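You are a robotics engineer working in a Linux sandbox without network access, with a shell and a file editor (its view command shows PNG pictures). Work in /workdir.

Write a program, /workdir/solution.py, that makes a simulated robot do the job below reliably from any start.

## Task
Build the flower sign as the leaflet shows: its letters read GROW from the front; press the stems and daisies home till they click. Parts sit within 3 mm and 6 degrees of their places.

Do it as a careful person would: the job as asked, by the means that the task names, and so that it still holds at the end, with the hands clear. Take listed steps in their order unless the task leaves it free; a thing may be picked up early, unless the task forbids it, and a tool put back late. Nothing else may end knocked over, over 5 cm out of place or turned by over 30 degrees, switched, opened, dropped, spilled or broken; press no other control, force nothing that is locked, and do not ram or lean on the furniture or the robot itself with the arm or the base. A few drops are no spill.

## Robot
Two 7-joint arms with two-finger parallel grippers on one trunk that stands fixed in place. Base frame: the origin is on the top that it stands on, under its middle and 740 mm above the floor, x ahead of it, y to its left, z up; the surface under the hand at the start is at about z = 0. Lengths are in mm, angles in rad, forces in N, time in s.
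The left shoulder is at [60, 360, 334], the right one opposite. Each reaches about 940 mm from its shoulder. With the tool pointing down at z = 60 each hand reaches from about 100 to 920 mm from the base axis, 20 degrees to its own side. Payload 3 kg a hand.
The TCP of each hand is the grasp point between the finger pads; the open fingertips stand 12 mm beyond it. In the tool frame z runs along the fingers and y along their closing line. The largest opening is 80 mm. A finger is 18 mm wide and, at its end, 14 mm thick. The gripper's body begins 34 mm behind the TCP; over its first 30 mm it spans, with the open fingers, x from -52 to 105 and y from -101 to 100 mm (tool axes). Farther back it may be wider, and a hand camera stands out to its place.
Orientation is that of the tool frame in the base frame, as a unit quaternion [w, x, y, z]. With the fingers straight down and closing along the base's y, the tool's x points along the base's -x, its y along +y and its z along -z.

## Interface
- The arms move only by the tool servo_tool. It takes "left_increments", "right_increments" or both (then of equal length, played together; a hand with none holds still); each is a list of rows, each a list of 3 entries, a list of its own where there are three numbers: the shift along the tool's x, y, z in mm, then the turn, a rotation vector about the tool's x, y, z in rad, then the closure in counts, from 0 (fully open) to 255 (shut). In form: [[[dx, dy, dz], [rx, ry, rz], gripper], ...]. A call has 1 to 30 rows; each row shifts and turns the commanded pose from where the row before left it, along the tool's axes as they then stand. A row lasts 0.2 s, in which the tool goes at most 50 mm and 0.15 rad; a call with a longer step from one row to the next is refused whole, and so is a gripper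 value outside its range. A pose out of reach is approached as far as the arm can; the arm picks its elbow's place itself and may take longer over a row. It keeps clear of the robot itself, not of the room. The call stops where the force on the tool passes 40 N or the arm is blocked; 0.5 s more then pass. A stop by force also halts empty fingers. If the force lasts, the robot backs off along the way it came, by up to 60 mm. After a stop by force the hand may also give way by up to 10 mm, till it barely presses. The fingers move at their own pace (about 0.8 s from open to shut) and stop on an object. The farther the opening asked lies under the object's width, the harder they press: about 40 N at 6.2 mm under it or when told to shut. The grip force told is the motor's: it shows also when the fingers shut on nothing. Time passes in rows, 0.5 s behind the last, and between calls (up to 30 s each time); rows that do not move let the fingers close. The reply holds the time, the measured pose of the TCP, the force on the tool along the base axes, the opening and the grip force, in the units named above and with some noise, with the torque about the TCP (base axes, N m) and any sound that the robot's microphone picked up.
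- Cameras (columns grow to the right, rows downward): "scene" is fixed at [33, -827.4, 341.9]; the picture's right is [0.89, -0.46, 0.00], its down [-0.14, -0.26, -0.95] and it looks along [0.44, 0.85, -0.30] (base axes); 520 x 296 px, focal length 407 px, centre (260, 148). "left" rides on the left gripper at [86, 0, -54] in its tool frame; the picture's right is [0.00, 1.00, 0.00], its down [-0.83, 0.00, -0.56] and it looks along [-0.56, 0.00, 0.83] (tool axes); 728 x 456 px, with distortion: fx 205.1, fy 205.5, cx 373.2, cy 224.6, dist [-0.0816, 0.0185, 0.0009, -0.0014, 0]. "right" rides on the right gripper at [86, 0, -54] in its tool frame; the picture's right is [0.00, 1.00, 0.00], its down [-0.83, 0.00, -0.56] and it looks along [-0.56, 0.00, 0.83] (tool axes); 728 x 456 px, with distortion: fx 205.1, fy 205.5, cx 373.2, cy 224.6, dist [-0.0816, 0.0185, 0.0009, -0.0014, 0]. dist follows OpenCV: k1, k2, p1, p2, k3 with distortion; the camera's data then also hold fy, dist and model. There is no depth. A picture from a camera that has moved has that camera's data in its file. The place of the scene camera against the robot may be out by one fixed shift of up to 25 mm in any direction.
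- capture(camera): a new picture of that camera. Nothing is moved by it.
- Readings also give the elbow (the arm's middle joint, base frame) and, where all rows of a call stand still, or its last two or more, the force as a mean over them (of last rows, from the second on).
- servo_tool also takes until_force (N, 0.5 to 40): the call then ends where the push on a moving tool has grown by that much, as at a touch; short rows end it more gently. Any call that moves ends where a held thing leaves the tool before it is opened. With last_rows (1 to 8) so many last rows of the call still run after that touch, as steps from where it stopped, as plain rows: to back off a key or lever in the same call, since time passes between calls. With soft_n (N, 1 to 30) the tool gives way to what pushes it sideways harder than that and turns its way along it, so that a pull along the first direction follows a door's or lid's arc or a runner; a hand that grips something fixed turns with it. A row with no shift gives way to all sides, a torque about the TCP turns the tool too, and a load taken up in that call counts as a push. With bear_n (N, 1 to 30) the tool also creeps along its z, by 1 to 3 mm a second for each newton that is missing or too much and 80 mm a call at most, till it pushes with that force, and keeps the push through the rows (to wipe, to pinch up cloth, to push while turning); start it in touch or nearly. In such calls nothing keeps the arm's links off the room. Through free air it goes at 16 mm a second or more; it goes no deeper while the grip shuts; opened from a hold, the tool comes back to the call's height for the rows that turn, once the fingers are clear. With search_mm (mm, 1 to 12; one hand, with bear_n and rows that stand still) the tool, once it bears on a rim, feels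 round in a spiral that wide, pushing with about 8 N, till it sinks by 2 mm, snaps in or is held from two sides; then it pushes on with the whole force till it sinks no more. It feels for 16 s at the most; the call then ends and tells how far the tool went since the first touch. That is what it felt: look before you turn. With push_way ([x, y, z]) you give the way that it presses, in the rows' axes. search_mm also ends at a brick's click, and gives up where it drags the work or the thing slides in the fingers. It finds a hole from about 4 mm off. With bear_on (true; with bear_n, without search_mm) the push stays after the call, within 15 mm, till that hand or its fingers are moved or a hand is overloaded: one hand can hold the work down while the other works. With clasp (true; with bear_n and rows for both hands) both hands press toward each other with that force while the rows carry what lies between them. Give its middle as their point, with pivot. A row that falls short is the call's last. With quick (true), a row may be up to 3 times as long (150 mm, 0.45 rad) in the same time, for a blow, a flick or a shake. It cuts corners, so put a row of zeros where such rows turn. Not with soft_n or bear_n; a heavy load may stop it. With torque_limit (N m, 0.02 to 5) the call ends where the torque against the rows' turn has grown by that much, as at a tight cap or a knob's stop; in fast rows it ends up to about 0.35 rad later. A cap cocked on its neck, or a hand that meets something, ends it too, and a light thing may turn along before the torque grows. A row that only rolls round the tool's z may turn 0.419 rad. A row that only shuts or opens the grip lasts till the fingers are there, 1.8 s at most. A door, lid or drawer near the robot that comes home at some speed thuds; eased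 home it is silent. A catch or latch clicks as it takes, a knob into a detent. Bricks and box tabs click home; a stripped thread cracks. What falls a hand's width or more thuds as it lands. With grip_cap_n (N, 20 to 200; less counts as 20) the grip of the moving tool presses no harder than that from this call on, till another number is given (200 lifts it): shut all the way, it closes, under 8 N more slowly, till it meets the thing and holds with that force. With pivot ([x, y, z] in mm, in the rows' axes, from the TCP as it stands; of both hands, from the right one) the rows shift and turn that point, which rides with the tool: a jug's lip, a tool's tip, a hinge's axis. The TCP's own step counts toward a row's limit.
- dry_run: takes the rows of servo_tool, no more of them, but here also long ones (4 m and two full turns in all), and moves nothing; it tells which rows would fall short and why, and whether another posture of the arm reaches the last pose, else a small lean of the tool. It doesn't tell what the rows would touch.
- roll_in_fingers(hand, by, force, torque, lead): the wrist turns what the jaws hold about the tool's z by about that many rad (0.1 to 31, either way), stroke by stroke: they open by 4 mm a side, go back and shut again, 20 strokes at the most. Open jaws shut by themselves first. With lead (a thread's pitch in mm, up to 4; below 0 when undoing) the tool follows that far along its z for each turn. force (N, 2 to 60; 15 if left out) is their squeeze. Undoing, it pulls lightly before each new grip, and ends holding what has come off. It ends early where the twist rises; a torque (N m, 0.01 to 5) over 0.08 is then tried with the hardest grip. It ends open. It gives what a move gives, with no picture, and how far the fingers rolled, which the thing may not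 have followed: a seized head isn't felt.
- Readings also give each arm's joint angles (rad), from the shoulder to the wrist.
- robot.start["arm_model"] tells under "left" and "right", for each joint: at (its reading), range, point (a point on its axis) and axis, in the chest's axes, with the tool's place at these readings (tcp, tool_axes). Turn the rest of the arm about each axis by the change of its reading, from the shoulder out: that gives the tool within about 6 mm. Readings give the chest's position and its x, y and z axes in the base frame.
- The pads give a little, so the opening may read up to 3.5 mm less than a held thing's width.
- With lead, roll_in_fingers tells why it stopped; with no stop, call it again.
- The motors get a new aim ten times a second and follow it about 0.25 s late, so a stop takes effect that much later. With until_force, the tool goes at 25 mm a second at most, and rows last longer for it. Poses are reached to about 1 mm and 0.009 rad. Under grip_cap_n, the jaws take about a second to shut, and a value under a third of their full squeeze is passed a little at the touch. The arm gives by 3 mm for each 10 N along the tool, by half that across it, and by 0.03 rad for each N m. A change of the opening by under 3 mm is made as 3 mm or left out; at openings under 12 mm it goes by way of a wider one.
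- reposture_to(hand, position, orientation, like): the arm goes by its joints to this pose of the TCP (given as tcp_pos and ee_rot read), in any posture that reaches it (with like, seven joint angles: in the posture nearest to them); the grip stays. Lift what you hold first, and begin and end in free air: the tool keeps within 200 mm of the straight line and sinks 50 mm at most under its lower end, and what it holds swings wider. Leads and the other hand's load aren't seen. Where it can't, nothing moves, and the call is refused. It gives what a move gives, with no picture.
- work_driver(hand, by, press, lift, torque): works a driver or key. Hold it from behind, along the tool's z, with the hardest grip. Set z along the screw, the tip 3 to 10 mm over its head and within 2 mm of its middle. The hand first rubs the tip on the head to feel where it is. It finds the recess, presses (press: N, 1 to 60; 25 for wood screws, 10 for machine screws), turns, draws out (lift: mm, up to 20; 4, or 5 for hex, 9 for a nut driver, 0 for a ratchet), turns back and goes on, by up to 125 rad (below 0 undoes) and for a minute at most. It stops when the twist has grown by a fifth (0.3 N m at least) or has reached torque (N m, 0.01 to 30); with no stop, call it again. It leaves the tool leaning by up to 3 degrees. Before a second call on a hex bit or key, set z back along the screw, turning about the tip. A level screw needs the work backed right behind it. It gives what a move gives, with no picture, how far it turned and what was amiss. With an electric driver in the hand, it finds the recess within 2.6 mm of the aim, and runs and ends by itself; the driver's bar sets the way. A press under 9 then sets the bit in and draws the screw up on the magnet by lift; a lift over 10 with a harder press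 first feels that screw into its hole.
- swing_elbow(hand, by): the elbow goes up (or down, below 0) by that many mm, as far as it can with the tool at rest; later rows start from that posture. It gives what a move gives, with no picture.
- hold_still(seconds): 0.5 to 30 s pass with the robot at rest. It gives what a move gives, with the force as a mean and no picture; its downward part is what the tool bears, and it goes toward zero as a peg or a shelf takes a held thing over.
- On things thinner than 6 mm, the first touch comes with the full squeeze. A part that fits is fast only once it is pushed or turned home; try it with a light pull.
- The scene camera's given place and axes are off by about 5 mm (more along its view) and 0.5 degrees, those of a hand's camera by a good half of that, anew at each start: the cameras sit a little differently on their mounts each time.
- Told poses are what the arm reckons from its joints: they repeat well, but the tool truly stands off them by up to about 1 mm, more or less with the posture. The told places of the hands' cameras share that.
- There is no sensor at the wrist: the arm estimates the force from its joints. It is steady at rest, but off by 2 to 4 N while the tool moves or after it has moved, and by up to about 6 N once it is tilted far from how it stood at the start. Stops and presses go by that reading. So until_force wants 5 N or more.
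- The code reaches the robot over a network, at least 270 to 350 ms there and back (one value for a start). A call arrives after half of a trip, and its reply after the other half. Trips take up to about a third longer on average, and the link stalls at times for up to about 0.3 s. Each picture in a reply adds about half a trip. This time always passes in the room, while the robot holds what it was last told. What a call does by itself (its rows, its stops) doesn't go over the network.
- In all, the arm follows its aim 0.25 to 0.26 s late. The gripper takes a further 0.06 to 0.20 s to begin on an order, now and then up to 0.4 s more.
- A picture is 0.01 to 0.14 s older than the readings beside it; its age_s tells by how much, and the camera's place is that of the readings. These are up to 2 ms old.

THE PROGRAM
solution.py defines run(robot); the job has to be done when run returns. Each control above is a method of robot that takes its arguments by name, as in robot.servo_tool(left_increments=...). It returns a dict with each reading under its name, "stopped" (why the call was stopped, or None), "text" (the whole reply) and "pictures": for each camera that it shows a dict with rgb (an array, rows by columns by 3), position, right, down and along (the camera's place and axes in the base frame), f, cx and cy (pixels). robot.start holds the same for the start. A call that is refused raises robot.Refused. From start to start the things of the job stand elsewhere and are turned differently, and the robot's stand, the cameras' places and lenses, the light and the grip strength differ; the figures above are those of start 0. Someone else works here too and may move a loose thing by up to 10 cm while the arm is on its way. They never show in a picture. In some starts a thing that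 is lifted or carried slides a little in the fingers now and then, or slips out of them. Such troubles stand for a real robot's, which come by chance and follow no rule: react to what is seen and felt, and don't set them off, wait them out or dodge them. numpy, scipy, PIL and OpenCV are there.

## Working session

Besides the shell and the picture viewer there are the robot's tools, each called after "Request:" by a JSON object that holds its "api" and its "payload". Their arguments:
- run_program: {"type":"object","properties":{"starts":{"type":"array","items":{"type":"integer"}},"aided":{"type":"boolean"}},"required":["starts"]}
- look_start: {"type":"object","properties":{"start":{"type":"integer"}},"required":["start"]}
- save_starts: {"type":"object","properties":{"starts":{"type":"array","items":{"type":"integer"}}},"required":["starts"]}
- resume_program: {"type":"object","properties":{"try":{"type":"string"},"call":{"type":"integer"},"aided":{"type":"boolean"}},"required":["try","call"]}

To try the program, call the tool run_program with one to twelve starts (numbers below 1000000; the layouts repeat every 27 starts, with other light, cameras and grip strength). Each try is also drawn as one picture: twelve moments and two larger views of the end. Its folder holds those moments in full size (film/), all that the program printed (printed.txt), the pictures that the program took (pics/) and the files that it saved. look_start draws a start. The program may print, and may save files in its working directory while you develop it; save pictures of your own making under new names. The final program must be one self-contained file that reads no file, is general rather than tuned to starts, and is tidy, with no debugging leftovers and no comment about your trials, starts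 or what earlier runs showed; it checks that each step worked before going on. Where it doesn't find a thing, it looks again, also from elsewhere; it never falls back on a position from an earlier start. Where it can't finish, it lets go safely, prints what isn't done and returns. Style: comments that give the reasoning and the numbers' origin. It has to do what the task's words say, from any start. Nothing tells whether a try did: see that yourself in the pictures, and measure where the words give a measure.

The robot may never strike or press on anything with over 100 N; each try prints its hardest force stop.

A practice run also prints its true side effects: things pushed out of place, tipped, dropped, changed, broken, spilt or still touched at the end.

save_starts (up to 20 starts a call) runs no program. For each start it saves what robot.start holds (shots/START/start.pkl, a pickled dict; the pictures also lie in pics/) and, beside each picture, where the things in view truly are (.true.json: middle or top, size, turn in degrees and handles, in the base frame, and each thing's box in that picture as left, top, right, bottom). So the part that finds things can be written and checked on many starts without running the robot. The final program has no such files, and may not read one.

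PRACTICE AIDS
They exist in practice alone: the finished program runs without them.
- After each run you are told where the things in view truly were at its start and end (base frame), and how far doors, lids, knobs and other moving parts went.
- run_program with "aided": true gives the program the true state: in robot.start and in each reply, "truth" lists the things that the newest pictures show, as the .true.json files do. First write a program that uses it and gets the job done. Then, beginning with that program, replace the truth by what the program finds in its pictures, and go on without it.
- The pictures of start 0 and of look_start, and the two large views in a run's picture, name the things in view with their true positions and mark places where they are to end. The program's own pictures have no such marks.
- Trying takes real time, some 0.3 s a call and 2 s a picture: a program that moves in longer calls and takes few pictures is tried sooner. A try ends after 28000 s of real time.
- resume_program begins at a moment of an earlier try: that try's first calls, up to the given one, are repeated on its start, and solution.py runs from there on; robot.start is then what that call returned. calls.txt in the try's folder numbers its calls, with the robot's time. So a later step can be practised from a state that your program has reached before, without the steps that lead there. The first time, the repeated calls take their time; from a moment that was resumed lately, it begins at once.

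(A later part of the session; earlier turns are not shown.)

```bash
cd /workdir; cat src/60_arm.py src/78_plan.py
```

```text
# --------------------------------------------------------------------------------------------
# One arm: its readings and its moves.
# --------------------------------------------------------------------------------------------

class Arm:
    def __init__(self, robot, side):
        self.robot, self.side = robot, side
        self.closure = 0
        self.part = None  # what the fingers hold
        self.hold = self.gripped = None  # its pose in the tool frame: now, and when it came to rest there
        self.way_out = None  # while it is down at work: the opening and the hover pose with which it came
        self.clicked = False  # whether a click was heard since the part was taken
        self.read(robot.start)
        picture = robot.start["pictures"][side]
        axes = np.column_stack([picture["right"], picture["down"], picture["along"]])
        self.mount = inv(self.pose) @ shift(*picture["position"]) @ turn(Rotation.from_matrix(axes).as_rotvec())
        self.camera_error = np.eye(4)  # from where the camera is told to sit to where it sits
        self.cast = np.array([0.08, -0.06])  # the chroma of grey in its pictures

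    def read(self, reply):
        w, x, y, z = reply[self.side + "_ee_rot"]
        self.pose = shift(*reply[self.side + "_tcp_pos"]) @ turn(Rotation.from_quat([x, y, z, w]).as_rotvec())
        self.posture = np.array(reply[self.side + "_joint angles"], float)
        self.opening = reply[self.side + "_grip_width"]
        self.clicked |= any(sound in str(reply.get("heard")) for sound in ("snap", "click"))
        if self.part is not None and (self.opening < 3 or "left the tool" in str(reply["stopped"])):
            part = self.give_up_part()
            part.lose()
            raise Trouble(f"the {part.name} slipped out of the fingers")
        return reply

    def give_up_part(self):
        part, self.part = self.part, None
        part.pose = self.pose @ self.hold
        return part

    def boxes(self):
        load = [] if self.part is None else [self.hold @ self.part.solids]
        return np.concatenate([hand_boxes(self.opening)] + load)

    def rows(self, poses, step=40.0):
        """Rows for straight moves through the poses, from where the tool is measured to be."""
        rows, here = [], self.pose
        for pose in poses:
            distance, angle = apart(here, pose)
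            count = int(max(distance / step, angle / 0.12)) + 1
            for part in 1 / np.arange(count, 0, -1):
                there = between(here, pose, part)
                change = inv(here) @ there
                rows.append([change[:3, 3].tolist(), turn_vector(change).tolist(), self.closure])
                here = there
        return rows

    def still(self, count):
        return [[[0.0] * 3, [0.0] * 3, self.closure]] * count

    def play(self, rows, **options):
        for first in range(0, len(rows), 30):
            reply = self.read(self.robot.servo_tool(**{self.side + "_increments": rows[first:first + 30]}, **options))
            if reply["stopped"]:
                break
        return reply

    def move(self, *poses, step=40.0, **options):
        return self.play(self.rows(poses, step), **options)

    def glide(self, *poses):
        """Straight moves near things that should touch nothing."""
        stopped = self.move(*poses, step=20, until_force=12)["stopped"]
        distance, angle = apart(self.pose, poses[-1])
        if stopped or distance > 3 or angle > 0.04:
            raise Trouble(f"the {self.side} hand ended {distance:.0f} mm from its aim ({stopped or 'with no stop'})")

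    def can_move(self, *poses):
        rows = self.rows(poses, 15.0)
        reply = self.robot.dry_run(**{self.side + "_increments": rows if len(rows) <= 30 else self.rows(poses)})
        return not any("fall short" in key for key in reply)

    def grip(self, opening):
        closure = int(round(255 * (1 - min(opening, 80) / 80)))
        if closure != self.closure:
            self.closure = closure
            self.play(self.still(1))

    def back_out(self):
        """Goes up, slowly at first, and over to where it came from; empty fingers open before that."""
        if self.way_out is not None:
            opening, hover = self.way_out
            if self.part is None:
                self.grip(opening)
            rise = hover[2, 3] - self.pose[2, 3]
            self.move(*[shift(z=up) @ self.pose for up in (4, 12, 24) if up < rise], shift(z=rise) @ self.pose,
                      shift(*hover[:3, 3] - self.pose[:3, 3]) @ self.pose, step=25)
            self.way_out = None

    def reposture(self, posture, halvings=3):
        """Goes straight in the joints. A leg that the robot refuses is halved, and at last servoed.

        Returns whether the arm kept to the planned postures, as the servo places the elbow itself.
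        """
        pose = tool_pose(self.side, posture)
        x, y, z, w = Rotation.from_matrix(pose[:3, :3]).as_quat()
        try:
            reply = self.read(self.robot.reposture_to(hand=self.side, position=pose[:3, 3].tolist(),
                                                      orientation=[w, x, y, z], like=posture.tolist()))
        except self.robot.Refused as refusal:
            if halvings:
                return all(self.reposture(stop, halvings - 1) for stop in ((self.posture + posture) / 2, posture))
            if not self.can_move(pose):
                raise Trouble(f"the {self.side} arm's move was refused: {refusal}")
            reply = self.move(pose, step=20)
        if reply["stopped"]:
            raise Trouble(f"the {self.side} arm was stopped on its way: {reply['stopped']}")
        return np.abs(self.posture - posture).max() < 0.25


# --------------------------------------------------------------------------------------------
# Planning: which arm takes a part with which grasp, and where it looks from.
# --------------------------------------------------------------------------------------------

NO_LOAD = boxes()
TOWERS = np.concatenate([FOOT[side] @ column(75, 400) for side in SIDES])  # the arms' upright parts
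# A place for a part, in the frame of a base (None: the table), and how deep the part goes in there.
Spot = namedtuple("Spot", "base pose entry is_seat", defaults=[False])
# A way to take or leave a part, and the spot that it is taken to. Costs under EASY are everyday work.
Option = namedtuple("Option", "cost side grasp station spot", defaults=[None])
EASY = 3.3


def pose_of(spot):
    return spot.pose if spot.base is None else spot.base.pose @ spot.pose


def openings_for(grasp):
    """From the opening that is best to the narrowest that will do, which is 2.5 mm clear on each side."""
    return np.minimum(80.0, grasp.width + np.array([9, 7, 5]))


def grasp_of(arm):
    return Grasp(inv(arm.hold), arm.opening + 1, 0.0)


def raised(side, point):
    """An arm out of the way: nearly upright, its shoulder's narrow side toward the point."""
    way = inv(FOOT[side])[:2, 3] + point[:2]
    return np.array([np.arctan2(way[1], way[0]) * SIGN[side][0], -0.25, 0, 0.7, 0, 1.6, 0])


class Planner:
    def __init__(self, kit, arms, sight):
        self.kit, self.arms, self.sight = kit, arms, sight
        self.shunned = {side: [] for side in SIDES}  # stations where work went wrong
        self.unseen = [boxes((-1000, 1000, -1000, 1000, 0, 250))]  # kept out of till the table has been seen
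        self.bare_table = np.zeros((0, 3))  # points where the pictures showed nothing but the top

    def room(self, side, but=(), clear_of=None):
        """The room of one arm, with the other as it stands or raised clear of a point."""
        other = self.arms[OTHER[side]]
        held = [arm.part for arm in self.arms.values()]
        posture = other.posture if clear_of is None else raised(other.side, clear_of)
        return Room(side, self.sight.solids(*but, *held) + self.unseen, posture, other.boxes(), self.shunned[side])

    def stops(self, arm, posture):
        """The postures by which an arm gets to this one: on a roomy way if there is one."""
        # Nothing but the leaflet (265 mm) stands higher than the finished sign (157 mm).
        high = 290 if self.kit.leaflet.pose is None else 165
        for height, widening, berth, effort in ((high, 0.15, 14, 200), (high, 0.06, 0, 800), (0, 0.0, 0, 1000)):
            way = WayFinder(self.room(arm.side), arm.posture, posture, arm.boxes(), height, widening, berth).way(effort)
            if way is not None:
                return [stop for a, b in zip(way, way[1:]) for stop in short_legs(arm.side, a, b)]
        raise Trouble(f"there is no clear way for the {arm.side} arm")

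    def viewpoint(self, thing, point, distance, dislike):
        """The best arm and station for a picture of a point; dislike rates the directions of view."""
        best = None
        solids = np.concatenate([FIXED, TOWERS, *self.sight.solids(thing, *[arm.part for arm in self.arms.values()])])
        for side, arm in self.arms.items():
            tools = np.concatenate([spins(24) @ turn(np.radians(lean) * Y) @ DOWN for lean in (-15, 0, 15, 34)])
            cameras = tools @ arm.mount
            ways = cameras[:, :3, 2]
            tools[:, :3, 3] = point - distance * ways - cameras[:, :3, 3]
            room = self.room(side, clear_of=point)
            # An arm that holds a part does the looking itself: to make way it would have to lift it high.
            costs = dislike(ways) + 4.0 * (box_ranges(point, -ways, solids) < distance) + 6.0 * (self.arms[OTHER[side]].part is not None)
            free = room.hand_gap(tools, arm.boxes()) > TRAVEL_GAP + 10
            station = best_station(room, tools[free], tools[free], costs[free], arm.boxes(), NO_LOAD, arm.posture)
            if station:
                cost = station.cost + 0.002 * norm(arm.pose[:3, 3] - point)
                best = Option(cost, side, None, station) if best is None or cost < best.cost else best
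        return best

    def station(self, side, part, pose, grasp):
        """The best way for one arm to take or leave the part at a pose with this grasp, or None."""
        works = part.levelled(pose) @ part.spins @ grasp.pose
        works = works[works[:, 2, 2] < 0.1]
        if not len(works) or norm(pose[:2, 3] - FOOT[side][:2, 3]) > 1000:
            return None
        room = self.room(side, but=[part], clear_of=pose[:3, 3])
        hand, load = hand_boxes(openings_for(grasp)[-1]), inv(grasp.pose) @ part.solids
        works = works[drum_slack(works, hand) > 0]
        gap = room.hand_gap(works, hand)
        works, gap = works[gap > WORK_GAP], gap[gap > WORK_GAP]
        lift = np.zeros(len(works))
        # Near an arm's foot the hand hovers a little farther out, where the guard lets it travel.
        aside = shift(*sum(30 * unit(way) * (norm(way) < 260) for way in (pose[:2, 3] - foot[:2, 3] for foot in FOOT.values())))
        for up in range(25, 260, 20):
            waiting = np.nonzero((lift == 0) & (gap > WORK_GAP))[0]
            if len(waiting):
                higher = shift(z=up) @ works[waiting]
                gap[waiting] = np.minimum(gap[waiting], room.hand_gap(higher, hand))
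                free = np.ones(len(waiting), bool)
                for hovers in np.unique([higher, aside @ higher], axis=0):
                    free &= room.hand_gap(hovers, np.concatenate([hand, load])) > TRAVEL_GAP + 2
                    free &= box_gaps(hovers[:, None] @ hand, pose @ part.solids) > TRAVEL_GAP + 2
                lift[waiting[free]] = up * (up > 40)
        works, gap, lift = (values[(lift > 0) & (gap > WORK_GAP)] for values in (works, gap, lift))
        hovers = aside @ works
        hovers[:, 2, 3] += lift
        lean = np.arccos(np.clip(-works[:, 2, 2], -1, 1))
        # The camera should see where the part enters; for a stem nothing else tells where its foot is.
        eyes = (works @ self.arms[side].mount)[:, :3, 3] - pose[:3, 3]
        hidden = sum(box_ranges(pose[:3, 3] + (part.entry + 1) * Z, unit(eyes + way * works[:, :3, 1]), room.things) < 120
                     for way in (-20, 20)) if len(works) else 0
        costs = np.interp(gap, (WORK_GAP, 4, 10), (0.9, 0.4, 0)) + 0.8 * lean + (0.6 if part.kind == "stem" else 0.1) * hidden
        return best_station(room, works, hovers, costs, hand, load, self.arms[side].posture)

    def gap_on_way_down(self, side, part, work, hover, opening):
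        way = [shift(z=up) @ work for up in np.arange(0, hover[2, 3] - work[2, 3] + 10, 10)]
        return self.room(side, but=[part]).hand_gap(way, hand_boxes(opening)).min()

    def opening(self, side, part, grasp, station):
        """The widest opening that leaves 3 mm to the things, or as much as the narrowest leaves."""
        gaps = np.array([self.gap_on_way_down(side, part, station.work, station.hover, opening) for opening in openings_for(grasp)])
        return openings_for(grasp)[np.argmax(gaps > min(3, gaps[-1] - 0.3))]

    def options(self, part, pose):
        """All arms and grasps that work at the pose, the best first."""
        grasps = part.grasps if pose[2, 2] > np.cos(0.15) else part.grasps + part.odd_grasps
        found = [(side, grasp, self.station(side, part, pose, grasp)) for side in SIDES for grasp in grasps]
        return sorted((Option(station.cost + grasp.cost, side, grasp, station) for side, grasp, station in found if station),
                      key=lambda option: option.cost)

    def seat(self, part):
        return Spot(self.kit.plinth, part.seat, part.entry, True)

    def best_to(self, spot, part, options, limit=np.inf):
        """The best of the options whose grasp also works at the spot, with the cost of both; or None."""
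        best = None
        for option in options:
            if option.cost + option.grasp.cost + 0.2 < limit:
                station = self.station(option.side, part, pose_of(spot), option.grasp)
                if station and option.cost + option.grasp.cost + station.cost < limit:
                    limit = option.cost + option.grasp.cost + station.cost
                    best = option._replace(cost=limit, spot=spot)
        return best

    def handiest(self, spots, part, sides):
        """The free ones of the spots, those first that are open and at a good reach for these arms."""
        rated = []
        for spot in spots:
            pose = pose_of(spot)
            gap = box_gaps((pose @ part.solids)[None], np.concatenate([FEET, FIXED[1:], *self.sight.solids(part, spot.base)]))[0]
            if gap > (30 if spot.base is None else 8):
                rated.append((sum((norm(pose[:2, 3] - FOOT[side][:2, 3]) - 480) ** 2 for side in sides) - 500 * gap, spot))
        return [spot for _, spot in sorted(rated, key=lambda pair: pair[0])]

    def table_spots(self, part, sides, poses, count):
        """The poses at so many places on the bare table that lie well apart."""
        chosen = []
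        for spot in self.handiest([Spot(None, shift(*point), 0.0) for point in self.bare_table], part, sides):
            if len(chosen) < count and all(apart(spot.pose, other)[0] > 90 for other in chosen):
                chosen.append(spot.pose)
        return [Spot(None, place @ pose, 0.0) for place in chosen for pose in poses]

    def spots(self, part, sides):
        """Free places where the part can be stood, the best first."""
        kit = self.kit
        if part.kind == "letter":
            slots = [(kit.letter_holder, shift(x, y, HOLDER_TOP)) for x in (-47, 0, 47) for y in (-35, 35)]
            slots += [(kit.plinth, other.seat) for other in kit.letters if {part.name, other.name} == {"G", "O"}]  # same tenon
            slots = [Spot(base, pose @ twin, TENON) for base, pose in slots for twin in part.twins]
        else:
            slots = [Spot(kit.flower_holder, shift(x, 40, HOLDER_PLATE), 20.0) for x in (-40, 40) if part.kind == "stem"]
        slots = self.handiest([slot for slot in slots if slot.base.pose is not None], part, sides)
        if part.kind == "letter":  # at a pinch it stands on its tenons
            return slots + self.table_spots(part, sides, shift(z=TENON) @ spins(6), 3)
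        return slots if part.kind == "stem" else self.table_spots(part, sides, spins(1), 12)

    def relay(self, part, takes, limit=np.inf):
        """The best of the takes to a spot from which a new grasp gets the part to its seat; or None."""
        leaves, best = takes and self.options(part, pose_of(self.seat(part))), None
        for spot in self.spots(part, (takes[0].side, leaves[0].side)) if leaves else []:
            trouble = 3.0 if spot.base is None and part.kind == "letter" else 1.0
            second = self.best_to(spot, part, leaves[:10], limit - trouble)
            first = second and self.best_to(spot, part, takes[:16], limit - trouble)
            if first:
                limit = max(first.cost, second.cost) + trouble
                best = first._replace(cost=limit)
                if limit < EASY + 1:
                    break
        return best

    def lay_down(self, part, takes):
        """The best of the takes to lay a fallen part on the open table, where there is room for a better grasp."""
        for lay in part.lays if takes else []:
            for spot in self.table_spots(part, SIDES, spins(4) @ lay, 3):
                found = self.best_to(spot, part, takes[:16])
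                if found:
                    return found._replace(cost=found.cost + 5)
        return None

    def take(self, part):
        """The best way to take a part toward its seat, or None."""
        takes = self.options(part, part.pose)
        direct = self.best_to(self.seat(part), part, takes)
        if direct and direct.cost < EASY + 1:
            return direct
        return self.relay(part, takes, direct.cost if direct else np.inf) or direct or (None if part.is_upright() else self.lay_down(part, takes))

    def order(self, parts):
        """The parts in an order in which none shuts out a later one, and the hardest is about easiest."""
        places = [part.pose for part in parts]

        @functools.cache
        def cost(part, place, later):
            for other in parts:
                other.fitted = other is not part and other not in dict(later)
            for other, its_place in later + ((part, place),):
                other.pose = places[its_place]
            take = self.take(part)
            return take.cost if take else np.inf

        def search(pending, limit):
            for i, (part, place) in enumerate(pending):
                later = pending[:i] + pending[i + 1:]
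                rest = search(later, limit) if cost(part, place, later) < limit else None
                if rest is not None:
                    return [(part, place)] + rest
            return None if pending else []

        def crowding(pair):  # a seat near an arm's foot leaves the hand few choices, so it is tried first
            return min(norm(pose_of(self.seat(pair[0]))[:2, 3] - FOOT[side][:2, 3]) for side in SIDES)

        # The pots are alike, so either may go on either stem.
        shares = itertools.permutations(range(len(parts))) if parts[0].kind == "pot" else [range(len(parts))]
        starts = [tuple(sorted(zip(parts, share), key=crowding)) for share in shares]
        found = next(filter(None, (search(start, limit) for limit in (EASY, 4.3, 5.5, 7, 10, 100) for start in starts)), None)
        for part, place in found or starts[0]:
            part.fitted, part.pose = False, places[place]
        if not found:
            for part in parts:
                part.lose()  # one of them may have been misjudged, so they are looked at anew
            raise Trouble("no way was found to bring the " + " and the ".join(part.name for part in parts) + " into place")
        return [part for part, _ in found]

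    def new_spot(self, arm, toward_seat):
        """Where the held part can go as it is held: its seat, a spot for a new grasp, or any spot."""
        part = arm.part
        held = [Option(0.0, arm.side, grasp_of(arm), None)]
        found = toward_seat and (self.best_to(self.seat(part), part, held) or self.relay(part, held))
        found = found or next(filter(None, (self.best_to(spot, part, held) for spot in self.spots(part, [arm.side]))), None)
        found = found or self.lay_down(part, held)
        if not found:
            raise Trouble(f"there is no place where the {part.name} can be set down")
        return found.spot
```

```bash
cd /workdir; cat src/80_job.py src/85_build.py
```

```text
# --------------------------------------------------------------------------------------------
# Getting about and looking round.
# --------------------------------------------------------------------------------------------

# Where a camera looks straight down from, with y on its arm's side. The first set covers all
# that the arms reach; the second shows what stood behind something in the first.
SURVEYS = [((140, 680, 480), (380, 450, 500), (380, 100, 500)), ((330, 720, 460), (540, 280, 460), (250, 30, 460))]
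LOOKING_DOWN = turn(np.pi * unit(X + Y))


class Scout:
    def __init__(self, robot):
        self.robot, self.kit = robot, Kit()
        self.arms = {side: Arm(robot, side) for side in SIDES}
        self.sight = Sight(self.kit, list(self.arms.values()))
        self.planner = Planner(self.kit, self.arms, self.sight)

    def look(self, arm):
        """A picture, after a rest that lets the arm catch up with its aim."""
        arm.read(self.robot.hold_still(seconds=0.5))
        return View(self.robot.capture(camera=arm.side)["pictures"][arm.side], arm, self.sight.arms)

    def travel(self, arm, posture):
        arm.back_out()
        for _ in range(4):
            kept_to_plan = all(arm.reposture(stop) for stop in self.planner.stops(arm, posture))
            distance, angle = apart(arm.pose, tool_pose(arm.side, posture))
            if kept_to_plan or distance < 5 and angle < 0.05:
                return
        raise Trouble(f"the {arm.side} arm does not keep to its way")

    def go_to(self, arm, station):
        """Raises the other arm if it is at all in the way, and goes to the station's hover pose."""
        other, point = self.arms[OTHER[arm.side]], station.work[:3, 3]
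        postures = np.array([station.posture, follow(arm.side, [station.posture], station.work[None])[0][0]])
        slack, best = (self.planner.room(arm.side, clear_of=where).arm_slack(postures, arm.boxes()) for where in (None, point))
        clear = raised(other.side, point)
        with self.shunning(arm, station):
            if np.abs(other.posture - clear)[1:].max() > 0.3 or np.any(slack < best - 1):
                try:
                    self.travel(other, clear)
                except Trouble:  # this arm may itself be in the way of that
                    self.travel(arm, READY)
                    self.travel(other, clear)
            self.travel(arm, station.posture)

    @contextlib.contextmanager
    def shunning(self, arm, station):
        """If what is done within goes wrong, other stations are preferred from then on."""
        try:
            yield
        except Trouble:
            self.planner.shunned[arm.side].append(station)
            raise

    def survey(self, eyes):
        views = []
        for arm, (x, y, z) in itertools.product(self.arms.values(), eyes):
            foot = FOOT[arm.side][:3, 3]
            eye = np.array([x, y * np.sign(foot[1]), z])
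            outward = np.arctan2(eye[1] - foot[1], eye[0] - foot[0])  # the fingers then hide the far side only
            asides = np.array([0, -0.3, 0.3])
            tools = np.array([on_table(*eye[:2], outward + aside, z) for aside in asides]) @ LOOKING_DOWN @ inv(arm.mount)
            station = best_station(self.planner.room(arm.side, clear_of=eye), tools, tools, np.abs(asides), arm.boxes(), NO_LOAD, arm.posture)
            if station and arm.part is None:
                self.go_to(arm, station)
                arm.grip(80)
                views.append(self.look(arm))
        return views

    def views_of(self, thing, point, distance, best_way):
        """Pictures of a point, each from a new side and about along or against the best way."""
        taken = []

        def dislike(ways):
            return 3 * (1 - np.abs(ways @ best_way)) + sum(np.interp(ways @ way, (0.6, 1), (0, 4)) for way in taken)

        for _ in range(4):
            option = self.planner.viewpoint(thing, point, distance, dislike)
            if option:
                self.go_to(self.arms[option.side], option.station)
                view = self.look(self.arms[option.side])
                taken.append(view.pose[:3, 2])
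                yield view

    def get_overview(self):
        """Finds where the cameras sit and where everything stands."""
        for arm in self.arms.values():
            arm.move(shift(z=420 - arm.pose[2, 3]) @ arm.pose)
        views = []
        for eyes in SURVEYS:
            if any(thing.pose is None for thing in self.kit.things):
                views += self.survey(eyes)
                if self.kit.plinth.pose is not None or self.sight.calibrate(views):
                    self.sight.find_lost(views)
        if self.kit.plinth.pose is None:
            raise Trouble("the plinth was not found")
        self.planner.unseen, self.planner.bare_table = [], self.sight.bare_table(views)

    def find_again(self, needed):
        """Looks for needed things that were lost: round their last place, and then all over."""
        def take_in(views):
            self.sight.lose_moved(views)
            self.sight.find_lost(views)

        for thing in needed:
            if thing.pose is None and thing.last_pose is not None:
                take_in(list(itertools.islice(self.views_of(thing, thing.middle(), 330, Z), 2)))
        for eyes in SURVEYS:
            if any(thing.pose is None for thing in needed):
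                take_in(self.survey(eyes))
        for thing in needed:
            if thing.pose is None:
                raise Trouble(f"the {thing.name} was not found")

    def inspect(self, part):
        """A closer look, to tell which way a G or an R faces or how a tipped part lies."""
        views = []
        for view in self.views_of(part, part.middle(), 220, part.pose[:3, 1] if part.kind == "letter" else np.zeros(3)):
            views.append(view)
            if part.is_upright():
                second, best = sorted((self.sight.fit(part, part.pose @ twin, views, RESTING, NEAR_REACHES) for twin in part.twins),
                                      key=lambda found: found.match)
                if best.match > max(CLEARLY_FOUND, 1.25 * second.match):
                    break
            else:
                best = best_of([self.sight.fit(part, part.pose @ twin, views, ANYHOW, NEAR_REACHES) for twin in part.twins]
                               + [self.sight.find(part, views, part.middle(), 30)] * (len(views) > 1))
                if len(views) > 1:
                    break
        if not views or best.match < FOUND:
            part.lose()
            raise Trouble(f"the {part.name} does not show at its place")
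        part.pose, part.inspected = best.pose, True

    def review(self, parts, views):
        """Makes sure that the parts sit in their places, by the given pictures or else by new ones."""
        plinth = self.kit.plinth
        doubted = [part for part in parts if not (views and self.sight.shows_seated(part, views))]
        if doubted:
            middle = np.mean([apply(plinth.pose @ part.seat, part.shape.middle) for part in doubted], axis=0)
            for view in self.views_of(doubted[0], middle, 260, plinth.pose[:3, 1]):
                self.sight.confirm(plinth, view)
                views = views + [view]
                doubted = [part for part in doubted if not self.sight.shows_seated(part, [view])]
                if not doubted:
                    break
        # What was felt to go home is taken again only if it is plainly elsewhere, or plainly not there.
        for part in doubted:
            at_seat = self.sight.fit_at_seat(part, views)
            found = best_of([at_seat, self.sight.find(part, views, middle, 300)])
            if found.match > CLEARLY_FOUND and not self.sight.is_seated(part, found.pose):
                part.fitted, part.pose, part.inspected = False, found.pose, False
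                raise Trouble(f"the {part.name} shows out of its place")
            if at_seat.length > 150 and at_seat.match < 0.6 * FOUND:
                part.fitted = False
                part.lose()
                raise Trouble(f"the {part.name} does not show in its place")
        return doubted


# --------------------------------------------------------------------------------------------
# The job.
# --------------------------------------------------------------------------------------------

# How each kind of part sinks under a light touch: how far off its place it still goes in, how deep
# it then goes, and how much farther a chamfer reaches. A pot has to get past the stem's tip; a daisy
# stops at its catch.
Funnel = namedtuple("Funnel", "play depth chamfer")
FUNNELS = {"letter": Funnel(0.6, 5.0, 1.8), "stem": Funnel(0.55, 5.0, 0.5),
           "pot": Funnel(1.2, TIP_LENGTH + 3, 0.0), "daisy": Funnel(1.6, 1.7, 0.0)}
# Where the way in may truly lie from the aim, along the pads and across them, and how high its rim may be.
# The camera looks along the pads, so the aim is less than half as good that way.
PLACES = np.array(list(itertools.product(np.linspace(-5, 5, 41), np.linspace(-2.5, 2.5, 21))))
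RIMS = np.linspace(-3, 6, 37)
FIRST_CHANCES = np.outer((1 + norm(PLACES / [1.9, 0.85]) ** 2) ** -2.5, (1 + (RIMS / 1.1) ** 2) ** -2)


class Builder(Scout):
    def __init__(self, robot):
        super().__init__(robot)
        self.queue = []  # the order in which the parts of the present step are fitted
        self.misses = 0  # how often the part now held has failed to go in
        self.unconfirmed = []  # parts that were felt to go home but did not show there

    def come_over(self, arm, part, grasp, station):
        """Goes to the hover pose of a station, with empty fingers opened for the grasp."""
        opening = self.planner.opening(arm.side, part, grasp, station)
        if arm.part is None and opening < arm.opening:
            arm.back_out()
            arm.grip(opening)
        self.go_to(arm, station)
        if arm.part is None:
            arm.grip(opening)
        arm.way_out = opening, arm.pose

    def descend(self, arm, part, work, height):
        """Goes down from the hover pose to that height over the work, if the whole way is free."""
        opening, hover = arm.way_out
        over = shift(z=hover[2, 3] - work[2, 3]) @ work
        if self.planner.gap_on_way_down(arm.side, part, work, hover, opening) < 0:
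            raise Trouble(f"the hand has too little room with the {part.name}")
        if not arm.can_move(over, work):
            raise Trouble(f"the {arm.side} arm does not get down there with the {part.name}")
        arm.glide(over, shift(z=height) @ work)

    def take_up(self, part, take):
        arm, grasp, station = self.arms[take.side], take.grasp, take.station

        def aim():
            self.sight.confirm(part, self.look(arm))
            return nearest(part.levelled(part.pose) @ part.spins @ grasp.pose, station.work)

        self.come_over(arm, part, grasp, station)
        with self.shunning(arm, station):
            self.descend(arm, part, aim(), 25)
            arm.glide(aim())
            work = aim()
            if apart(arm.pose, work)[0] > 1.5:
                arm.glide(work)
            arm.grip(0)
            # The pads give, so the opening reads up to 3.5 mm less than the width.
            if not -5 < arm.opening - grasp.width < 2.5:
                part.lose()
                raise Trouble(f"the fingers closed to {arm.opening:.0f} mm on the {part.name}, not to {grasp.width:.0f}")
        # The pads centre and square the part; along them it stays as it was seen.
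        arm.hold = arm.gripped = twisted(twist_of(inv(arm.pose) @ work) * [1, 0, 1, 0, 1, 0]) @ inv(grasp.pose)
        arm.part, self.misses = part, 0
        arm.back_out()

    def aim_for(self, arm, spot, station):
        """The tool pose that has the held part at the spot, by one picture that shows them both."""
        part, view, place = arm.part, self.look(arm), spot.pose
        self.sight.measure_hold(arm, view)
        if spot.base is not None:
            self.sight.confirm(spot.base, view)
            # From as high as a stem's tip, one picture tells less than all that is known already.
            place = (spot.base.pose if part.stem else self.sight.from_here(spot.base, view)) @ spot.pose
            place = on_table(*place[:2, 3], heading(place), place[2, 3])
        return nearest(place @ part.spins @ inv(arm.hold), station.work)

    def feel_in(self, arm, spot, station):
        """Dips the part where the way in is likeliest till it goes in. Returns the aim for its seat.

        Camera and arm are each good to about as much as the fit has play, so it may take some
        tries, and the depth of each tells more of where to go. A part that is pushed hard on the
        rim, or rubbed over it, turns in the fingers; so each dip is slow and light, and the part
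        is lifted clear between two of them.
        """
        play, depth, chamfer = FUNNELS[arm.part.kind]
        catches = 1 / (1 + (norm(PLACES[:, None] - PLACES) / play) ** 6)
        chances, untried = FIRST_CHANCES / FIRST_CHANCES.sum(), np.ones(len(PLACES))
        for count in range(32):
            if count % 8 == 0:
                work = self.aim_for(arm, spot, station)
            axes = np.array([unit(np.cross(Z, work[:3, 1])), unit(work[:3, 1] * [1, 1, 0])])
            rim, by_place = spot.entry + chances.sum(axis=0) @ RIMS, chances.sum(axis=1)
            # A dip that left it in doubt is not repeated till dips beside it have shown where the rim is.
            best = np.argmax(catches @ (by_place if np.max(catches @ by_place) > 0.7 else by_place * untried))
            arm.glide(shift(*PLACES[best] @ axes + (rim + 3.5) * Z) @ work)
            arm.move(shift(z=-depth - 6) @ arm.pose, step=0.7, until_force=6)
            reached = apply(arm.pose, arm.hold[:3, 3]) - apply(work, arm.hold[:3, 3])
            off = norm(PLACES - axes @ reached) - play
            sinks = np.where(off < 0, depth, np.maximum(chamfer - off, 0))
            misfits = reached[2] - (spot.entry + RIMS - sinks[:, None])
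            chances = chances * (0.02 + (1 + (misfits / 0.5) ** 2) ** -1.5)
            chances, untried = chances / chances.sum(), untried * np.where(off < 0, 0.1, 1)
            if reached[2] < rim - max(3, depth - 1.5) or chances[off < 0].sum() > 0.7:
                return work
            arm.move(shift(z=max(rim - reached[2], 0) + 4.5) @ arm.pose, step=4)
        raise Trouble(f"the {arm.part.name} did not go in")

    def push_home(self, arm, work, clicks):
        """Pushes the part straight down, harder only if it must. Push fits take up to 30 N."""
        for force in (22, 34) if clicks else (10, 20):
            # The arm gives 3 mm for each 10 N, so the aim lies that much under the seat.
            way = arm.pose[2, 3] - work[2, 3] + 0.3 * force + 1
            arm.move(shift(z=-way) @ arm.pose, step=1.5 if way < 30 else 3, until_force=force)
            if arm.clicked if clicks else arm.pose[2, 3] - work[2, 3] < 2:
                return
        if clicks or arm.pose[2, 3] - work[2, 3] > 3.5:
            raise Trouble(f"the {arm.part.name} did not " + ("click" if clicks else "go all the way down"))

    def put_down(self, arm, spot):
        part, grasp = arm.part, grasp_of(arm)
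        self.misses += 1
        station = self.planner.station(arm.side, part, pose_of(spot), grasp)
        if station is None:
            raise Trouble(f"the {arm.side} arm cannot put the {part.name} down as it holds it")
        self.come_over(arm, part, grasp, station)
        with self.shunning(arm, station):
            self.descend(arm, part, self.aim_for(arm, spot, station), spot.entry + 10)
            arm.clicked = False
            if spot.base is None:
                arm.move(shift(z=-5) @ self.aim_for(arm, spot, station), step=2, until_force=7)
            else:
                self.push_home(arm, self.feel_in(arm, spot, station), spot.is_seat and part.clicks)
            if spot.is_seat and not part.clicks:  # a part that turns in the fingers lets the hand sink too
                self.sight.measure_hold(arm, self.look(arm))
                if not self.sight.is_seated(part, arm.pose @ arm.hold, within=5):
                    raise Trouble(f"the {part.name} sits askew")
        arm.give_up_part()
        part.pose, part.fitted = nearest(pose_of(spot) @ part.spins, part.pose), spot.is_seat
        arm.back_out()
        if spot.is_seat:
            self.review([part], [self.look(arm)])
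        elif not part.is_upright():
            part.lose()  # it may have rolled or tipped

    def advance(self, steps):
        """Does the next piece of work that these steps need. Returns whether they are all done."""
        holder = next((arm for arm in self.arms.values() if arm.part is not None), None)
        if holder:
            self.find_again([self.kit.plinth])
            self.put_down(holder, self.planner.new_spot(holder, toward_seat=self.misses < 2))
            return False
        self.find_again([self.kit.plinth])
        pending = next(filter(None, ([part for part in step if not part.fitted] for step in steps)), None)
        if pending is None:
            capped = [daisy.stem for daisy in self.kit.daisies if daisy.fitted]  # mostly hidden, and proved by the daisy
            self.unconfirmed = self.review([part for part in sum(steps, []) if part not in capped], [])
            return True
        self.find_again([thing for thing in self.kit.things if thing.last_pose is not None and thing.pose is None] + pending)
        for part in pending:
            if not part.clicks and self.sight.is_seated(part, part.pose):
                part.fitted = True
                return False
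            if not part.inspected and (part.name in ("G", "R") or not part.is_upright()):
                self.inspect(part)
        self.queue = [part for part in self.queue if not part.fitted] or self.planner.order(pending)
        take = self.planner.take(self.queue[0])
        if take is None:
            raise Trouble(f"no way was found to take the {self.queue[0].name}")
        self.take_up(self.queue[0], take)
        self.put_down(self.arms[take.side], take.spot)
        return False

    def build(self):
        self.get_overview()
        for count, step in enumerate(self.kit.steps, 1):
            for _ in range(2 * len(step) + 10):
                try:
                    if self.advance(self.kit.steps[:count]):
                        break
                except (Trouble, self.robot.Refused) as trouble:
                    print("Setback:", trouble)
                    self.queue = []
            else:
                raise Trouble("there were too many setbacks")

    def clear_away(self):
        """Sets down what is still held, and raises both arms clear of everything."""
        for arm in self.arms.values():
            with contextlib.suppress(Trouble, self.robot.Refused):
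                if arm.part is not None:
                    self.put_down(arm, self.planner.new_spot(arm, toward_seat=False))
            with contextlib.suppress(Trouble, self.robot.Refused):
                if arm.part is not None:  # no proper spot: straight down till it rests on something
                    arm.way_out = openings_for(grasp_of(arm))[0], arm.pose
                    arm.move(shift(z=-arm.pose[2, 3]) @ arm.pose, step=20, until_force=7)
                    arm.give_up_part()
            arm.back_out()
        for arm in self.arms.values():
            with contextlib.suppress(Trouble, self.robot.Refused):
                self.travel(arm, raised(arm.side, FOOT[arm.side][:3, 3] + X))


def run(robot):
    builder = Builder(robot)
    try:
        builder.build()
    except (Trouble, robot.Refused) as trouble:
        print("Giving up:", trouble)
    builder.clear_away()
    missing = [part.name for part in builder.kit.parts if not part.fitted]
    print("Not in place: " + ", ".join(missing) if missing else "The sign is built.")
    if builder.unconfirmed:
        print("Felt to go home, but not seen there:", ", ".join(part.name for part in builder.unconfirmed))
```

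```bash
cd /workdir; cat src/65_view.py src/70_fit.py
```

```text
# --------------------------------------------------------------------------------------------
# Pictures.
# --------------------------------------------------------------------------------------------

def box_ranges(eye, rays, solids):
    """How far each unit ray goes till it meets one of the boxes."""
    to_box = np.moveaxis(inv(solids)[:, :3], 1, 0)
    start, way = (to_box @ [*eye, 1])[..., None], to_box[..., :3] @ rays.T + 1e-12
    middle, half = -start / way, 1 / np.abs(way)
    enter, leave = functools.reduce(np.maximum, middle - half), functools.reduce(np.minimum, middle + half)
    return np.where((enter < leave) & (enter > 0), enter, np.inf).min(axis=0, initial=np.inf)


def ball_ranges(eye, rays, balls):
    along = rays @ (balls[:, :3] - eye).T
    chord = balls[:, 3] ** 2 - norm(balls[:, :3] - eye) ** 2 + along ** 2
    return np.where((chord > 0) & (along > 0), along - np.sqrt(np.abs(chord)), np.inf).min(axis=1)


def sample(image, pixels):
    flat = pixels.reshape(-1, pixels.shape[-2] or 1, 2).astype(np.float32)
    values = cv2.remap(image, flat, None, cv2.INTER_LINEAR, borderMode=cv2.BORDER_REPLICATE) if flat.size else np.zeros(0)
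    return values.reshape(pixels.shape[:-1] + image.shape[2:])


def distort(flat, distortion):
    k1, k2, p1, p2, k3 = distortion
    r = dot(flat, flat)[..., None]
    return flat * (1 + r * (k1 + r * (k2 + r * k3)) + 2 * flat @ [[p2], [p1]]) + r * [p2, p1]


@functools.lru_cache
def ray_table(size, focal, centre, distortion):
    """The ray through each pixel, in the camera's axes."""
    flat = aim = (np.stack(np.meshgrid(*map(np.arange, size)), axis=-1) - centre) / focal
    for _ in range(12):
        flat = flat + 0.7 * (aim - distort(flat, distortion))
    return np.pad(flat, ((0, 0), (0, 0), (0, 1)), constant_values=1).astype(np.float32)


def chroma(rgb):
    logs = np.log(rgb + 8)  # the 8 keeps the grain of dark places from counting
    return logs[..., ::2] - logs[..., 1:2]


class View:
    """A picture from a hand's camera, with the robot as it then stood."""

    def __init__(self, picture, arm, arms):
        self.arm, self.tool, self.opening = arm, arm.pose, arm.opening
        self.rgb = picture["rgb"].astype(np.float32)
        self.focal = np.array([picture["f"], picture["fy"]])
        self.centre = np.array([picture["cx"], picture["cy"]])
        self.distortion = picture["dist"]
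        self.size = np.array(self.rgb.shape[1::-1])
        self.ray_table = ray_table(*map(tuple, (self.size, self.focal, self.centre, self.distortion)))
        self.balls = np.concatenate([limb_balls(a.side, link_frames(a.side, a.posture))[0, LINK <= (5 if a is arm else 7)]
                                     for a in arms]) + [0, 0, 0, 10]
        self.solids = np.concatenate([FIXED[1:], FEET, arm.pose @ hand_boxes(arm.opening)[[0, 5, 6, 7, 8]]]
                                     + [a.pose @ hand_boxes(a.opening) for a in arms if a is not arm])
        self.balance()

    def balance(self):
        """Takes the exposure from the table top, and the camera's colour cast from it and the wood.

        Glare moves those two colours opposite ways, so it cancels in their mean.
        """
        pixels = np.stack(np.meshgrid(np.arange(4, self.size[0], 5), np.arange(4, 300, 5)), axis=-1).reshape(-1, 2)
        rays, eye = self.rays(pixels), self.pose[:3, 3]
        spots = eye - rays * eye[2] / np.minimum(rays[:, 2:], -1e-3)
        rgb = self.rgb[pixels[:, 1], pixels[:, 0]]
        casts = chroma(rgb) - np.array([COLOURS["table"], COLOURS["wood"]])[:, None]
        table, wood = (norm(spots - [280, 0, 0]) < 600) & (norm(casts - self.arm.cast) < 0.17)
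        self.brightness = np.median(rgb[table if table.sum() > 200 else ...].max(axis=1))
        if table.sum() > 800 and wood.sum() > 80:
            self.arm.cast = (np.median(casts[0, table], axis=0) + np.median(casts[1, wood], axis=0)) / 2
        self.cast = self.arm.cast.astype(np.float32)

    def chances(self, rgb, shade=0.0):
        """For each pixel value the chance of each of the COLOURS; shade is that of grey being white."""
        tint = chroma(rgb) - self.cast
        along, across = tint @ HUES.T - DEPTHS, tint @ (HUES[:, ::-1] * np.float32([1, -1])).T
        off = (along / SPREAD_ALONG) ** 2 + (across / SPREAD_ACROSS) ** 2
        near = 1 / (1 + off / 8)
        odds = np.square(np.square(near)) * near / (SPREAD_ALONG * SPREAD_ACROSS)
        light = functools.reduce(np.maximum, np.moveaxis(rgb, -1, 0)) / self.brightness
        odds[..., COLOUR_NUMBER["dark"]] /= 1 + (light / 0.75) ** 8
        chances = odds / (odds @ np.ones((len(COLOURS), 1), np.float32) + 0.5)
        chances[..., COLOUR_NUMBER["white"]] *= 1 - (1 - shade) / (1 + (light / 0.8) ** 6)
        for name, likes in BLURS_INTO.items():
            chances[..., COLOUR_NUMBER[name]] += sum(share * chances[..., COLOUR_NUMBER[like]] for like, share in likes.items())
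        return chances

    def colour_maps(self):
        return np.moveaxis(200 * self.chances(cv2.GaussianBlur(self.rgb, (0, 0), 0.6)), 2, 0).astype(np.uint8)

    @property
    def pose(self):
        """The camera is taken to ride on the told tool, so that errors of that pose cancel in moves."""
        return self.tool @ self.arm.mount @ self.arm.camera_error

    def pixels(self, points):
        """Where points show; those behind the camera fall far outside the picture."""
        local = (points - self.pose[:3, 3]) @ self.pose[:3, :3]
        return distort(np.clip(local[..., :2] / np.maximum(local[..., 2:], 1e-3), -5, 5), self.distortion) * self.focal + self.centre

    def rays(self, pixels):
        return unit(sample(self.ray_table, pixels)) @ self.pose[:3, :3].T

    def frames(self, pixels, border=4):
        inside = np.abs(pixels - (self.size - 1) / 2) < self.size / 2 - border
        return inside[..., 0] & inside[..., 1]

    def free_range(self, rays, solids):
        eye = self.pose[:3, 3]
        return np.minimum(box_ranges(eye, rays, np.concatenate([self.solids, *solids])), ball_ranges(eye, rays, self.balls))

    def coarse_sight(self):
        """The rays through every third pixel, and how far the robot lets them go."""
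        pixels = np.stack(np.meshgrid(*[np.arange(1, size, 3) for size in self.size]), axis=-1)
        rays = self.rays(pixels)
        return rays, np.array([self.free_range(row, []) for row in rays])

    def range_map(self, solids):
        rays, ranges = self.coarse_sight
        for solid in solids:
            ranges = np.minimum(ranges, box_ranges(self.pose[:3, 3], rays.reshape(-1, 3), solid).reshape(ranges.shape))
        return cv2.resize(np.minimum(ranges, 1e4).astype(np.float32), tuple(self.size), interpolation=cv2.INTER_NEAREST)


# Points on the lines that a shape should show: where they are on it, the direction across the
# line in the picture, and the colours' numbers behind and ahead in that direction (-1: background).
Lines = namedtuple("Lines", "view points across behind ahead")


def lines_of(shape, pose, view, solids):
    """The shape's outline and colour borders, as far as the robot and the solids leave them in view."""
    eye = apply(inv(pose), view.pose[:3, 3])
    facing = dot(shape.normals, eye - shape.triangles[:, 0]) > 0
    a, b = shape.line_faces.T
    shown = (facing[a] != facing[b]) | (facing[a] & shape.differ(a, b))
    points = shape.line_points[shown]
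    pixels = view.pixels(apply(pose, points))
    steps = view.pixels(apply(pose, points + shape.line_steps[shown])) - pixels
    run = np.cumsum(np.append(0, np.minimum(norm(steps), 10) * view.frames(pixels)))[1:]
    total = run.max(initial=0)
    chosen = np.unique(np.searchsorted(run, np.arange(0.5, total, np.clip(total / 240, 1.5, 6))))
    points, pixels, across = points[chosen], pixels[chosen], unit(steps[chosen]) @ [[0, -1], [1, 0]]
    ranges = norm(points - eye)
    sides = np.array([-across, across])
    faces, far = shape.first_hits(eye, view.rays(pixels + 0.6 * sides).reshape(-1, 3) @ pose[:3, :3])
    free = view.free_range(view.rays(pixels + 1.5 * sides).reshape(-1, 3), solids)
    faces, far, free = (values.reshape(2, -1) for values in (faces, far, free))
    good = np.all((far > 0.9 * ranges) & (free > 0.985 * ranges - 1), axis=0) & np.any(far < 1.1 * ranges, axis=0)
    good &= shape.differ(*faces) | (np.minimum(*faces) < 0)
    return Lines(view, points[good], across[good], *np.append(shape.colours, -1)[faces[:, good]])


# --------------------------------------------------------------------------------------------
# Fitting shapes to pictures. A twist is a small shift and turn (six numbers) in some frame.
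# --------------------------------------------------------------------------------------------

STEP = 0.5  # px between samples across a line
# How far a told tool pose is off from one posture to the next: "up to about 1 mm".
POSTURE_ERROR = np.array([0.6, 0.6, 0.6, 0.0015, 0.0015, 0.0015])
# How far a camera is off its mount: "a good half" of 5 mm and 0.5 degrees, and more along its view.
MOUNT_ERROR = np.array([3.0, 3.0, 5.0, 0.008, 0.008, 0.008])


def twisted(twist):
    return shift(*twist[:3]) @ turn(twist[3:])


def twist_of(pose):
    return np.append(pose[:3, 3], turn_vector(pose))


def find_edges(lines, pose, reach):
    """For each point of the lines: how many px across it the picture shows its edge, and how plainly.

    An edge is a steep change that has the right colours on its two sides.
    """
    view, across = lines.view, lines.across[:, None]
    offsets = np.arange(-reach - 4, reach + 4.01, STEP)
    track = view.pixels(apply(pose, lines.points))[:, None] + offsets[:, None] * across
    along = across @ [[0, 1], [-1, 0]]
    rgb = sum(sample(view.rgb, track + aside * along) for aside in (-1, 0, 1)) / 3
    light = rgb @ np.full(3, 1 / 3, np.float32)
    slope = norm(np.roll(rgb, -1, axis=1) - np.roll(rgb, 1, axis=1)) / (light.mean(axis=1, keepdims=True) + 20)
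    chances = view.chances(rgb, shade=0.5)
    behind, ahead = (chances[np.arange(len(rgb)), :, colour] for colour in (lines.behind, lines.ahead))
    behind, ahead = (np.where(colour[:, None] < 0, 1 - 0.7 * other, own)
                     for colour, own, other in ((lines.behind, behind, ahead), (lines.ahead, ahead, behind)))
    behind, ahead = ((np.roll(chance, 3 * way, axis=1) + np.roll(chance, 6 * way, axis=1)) / 2
                     for chance, way in ((behind, 1), (ahead, -1)))
    # A hole is told by being darker than what is round it.
    darkening = np.clip(8 * np.log((np.roll(light, 2, axis=1) + 8) / (np.roll(light, -2, axis=1) + 8)), -1, 1)
    behind = np.where(lines.behind[:, None] == COLOUR_NUMBER["dark"], np.maximum(-darkening, 0), behind)
    ahead = np.where(lines.ahead[:, None] == COLOUR_NUMBER["dark"], np.maximum(darkening, 0), ahead)
    peaks = (slope >= np.roll(slope, 1, axis=1)) & (slope >= np.roll(slope, -1, axis=1)) & (np.abs(offsets) <= reach)
    plain = peaks * slope / (slope + 0.1) * (0.1 + 0.9 * behind) * (0.1 + 0.9 * ahead)
    best = np.argmax(plain / (1 + (offsets / reach) ** 2), axis=1)
    near = np.clip(best[:, None] + np.arange(-2, 3), 0, len(offsets) - 1)
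    weights = np.take_along_axis(slope, near, axis=1) ** 2 + 1e-9
    weights -= 0.9 * weights.min(axis=1, keepdims=True)
    # Blur makes the brighter side of an edge spread, by up to 0.4 px.
    before, after = np.take_along_axis(light, np.clip(best[:, None] + [-5, 5], 0, len(offsets) - 1), axis=1).T + 1
    spread = 0.4 * (after - before) / (after + before)
    return dot(weights, offsets[near]) / weights.sum(axis=1) + spread, plain[np.arange(len(rgb)), best]


def edge_rates(lines, pose, frame):
    """By how many px each point moves across its line for a twist of the shape in that frame."""
    points = apply(pose, lines.points)
    pixels = lines.view.pixels(points + 0.1 * np.vstack([np.zeros(3), frame[:3, :3].T])[:, None])
    pull = dot(pixels[1:] - pixels[0], lines.across).T / 0.1
    return np.hstack([pull, np.cross(apply(inv(frame), points), pull)])


def solve_twists(equations, spreads, offsets, scale):
    """The twists that best meet the edges, are small against their spreads and undo the offsets.

    Each equation stands for one picture: rates for the twists, rates for the error of the arm's
    posture (None if that doesn't enter), the edges' offsets and their weights. Edges that
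    disagree by much more than the scale lose their say. Returns the twists and their spreads.
    """
    count = len(spreads)
    spreads = np.concatenate([spreads] + [POSTURE_ERROR] * len(equations))
    rates = []
    for i, (shared, own, _, _) in enumerate(equations):
        rates.append(np.pad(shared, ((0, 0), (0, len(spreads) - count))))
        if own is not None:
            rates[-1][:, count + 6 * i:count + 6 * i + 6] = own
    rates = np.concatenate(rates) * spreads
    misses, weights = (np.concatenate([equation[k] for equation in equations]) for k in (2, 3))
    prior = -np.pad(offsets, (0, len(spreads) - count)) / spreads
    twists = np.zeros(len(spreads))
    for width in (3 * scale, 1.5 * scale, scale, scale):
        # Neighbouring points err alike, so each counts as if it were good to about 1 px only.
        weighted = rates.T * weights / (1 + ((misses - rates @ twists) / width) ** 2) ** 2 / max(1, scale ** 2)
        spread = np.linalg.inv(weighted @ rates + np.eye(len(spreads)))
        twists = spread @ (weighted @ misses + prior)
    return (twists * spreads)[:count], (np.sqrt(np.diag(spread)) * spreads)[:count]


# A fit: the pose, the share of the lines that the pictures confirm, how many px of line that is
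# out of, and how uncertain the pose is.
Fit = namedtuple("Fit", "pose match length spread")


def fit(shape, pose, views, solids, spreads, reaches=(6, 3, 2), frame=None, held=False):
    """Moves a shape till its lines lie on the pictures' edges; spreads say how far it may go.

    The spreads count in the frame, which is level at the shape's origin if none is given.
    """
    frame = on_table(*pose[:2, 3], 0, pose[2, 3]) if frame is None else frame
    start, spread, match, length = pose, np.array(spreads, float), 0.0, 0.0
    for reach in reaches:
        seen = [lines for lines in (lines_of(shape, pose, view, solids) for view in views) if len(lines.points) > 3]
        views = [lines.view for lines in seen]
        if not seen:
            return Fit(pose, 0.0, 0.0, spread)
        edges = [find_edges(lines, pose, reach) for lines in seen]
        rates = [edge_rates(lines, pose, frame) for lines in seen]
        twist, spread = solve_twists([(rate, None if held else edge_rates(lines, pose, lines.view.tool), *edge)
                                      for lines, rate, edge in zip(seen, rates, edges)],
                                     spreads, twist_of(inv(frame) @ pose @ inv(start) @ frame), 0.3 + reach / 6)
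        pose = frame @ twisted(twist) @ inv(frame) @ pose
        agreement = np.concatenate([plain / (1 + ((miss - rate @ twist) / 1.2) ** 4) for rate, (miss, plain) in zip(rates, edges)])
        match, length = agreement.mean(), len(agreement)
    return Fit(pose, match, length, spread)


def pad_lines(view):
    """The borders of the dark finger pads that the camera sees, in the tool frame."""
    x, y, back, tip = 9.4, view.opening / 2 + 9.3, -5.7, 8.6  # measured on calibrated pictures
    corners = np.array([(x, y - 7, tip), (x, y, tip), (x, y, back), (-x, y, back), (-x, y - 7, back)])
    points = np.linspace(corners[:-1], corners[1:], 12)[2:-2].reshape(-1, 3)
    steps = np.tile(unit(np.diff(corners, axis=0)), (8, 1))
    points, steps = np.vstack([points, points * [1, -1, 1]]), np.vstack([steps, steps * [-1, 1, -1]])
    along = unit(view.pixels(apply(view.tool, points + steps)) - view.pixels(apply(view.tool, points)))
    return Lines(view, points, along @ [[0, -1], [1, 0]], np.full(len(points), COLOUR_NUMBER["dark"]), np.full(len(points), -1))


def calibrate(arms, views, kit, things, reaches):
    """Finds where the cameras truly sit, and with that anew where the things stand on the table.

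    The pads are near and tell mostly a camera's shift; the things are far and tell its turn.
    """
    spreads = np.concatenate([MOUNT_ERROR] * len(arms) + [[20, 20, 1e-3, 1e-6, 1e-6, 0.2]] * len(things))
    for reach in reaches:
        equations = []
        frames = [shift(*thing.pose[:3, 3]) for thing in things]
        for view in views:
            targets = [(lines_of(thing.shape, thing.pose, view, kit.solids(but=[thing])), thing.pose) for thing in things]
            parts = []
            for k, (lines, pose) in enumerate(targets + [(pad_lines(view), view.tool)] * (view.opening > 70)):
                if len(lines.points) > 3:
                    rates = np.zeros((len(lines.points), len(arms) + len(things), 6))
                    rates[:, arms.index(view.arm)] = -edge_rates(lines, pose, view.pose)
                    if k < len(things):
                        rates[:, len(arms) + k] = edge_rates(lines, pose, frames[k])
                    parts.append((rates.reshape(len(rates), -1), edge_rates(lines, pose, view.tool) * (k < len(things)),
                                  *find_edges(lines, pose, reach)))
            if parts:
                equations.append([np.concatenate(column) for column in zip(*parts)])
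        offsets = np.concatenate([twist_of(arm.camera_error) for arm in arms] + [np.zeros(6 * len(things))])
        twists, spread = (values.reshape(-1, 6) for values in solve_twists(equations, spreads, offsets, 0.3 + reach / 6))
        for arm, twist in zip(arms, twists):
            arm.camera_error = arm.camera_error @ twisted(twist)
        for thing, frame, twist in zip(things, frames, twists[len(arms):]):
            thing.pose = frame @ twisted(twist) @ inv(frame) @ thing.pose
    return spread[:len(arms)]
```

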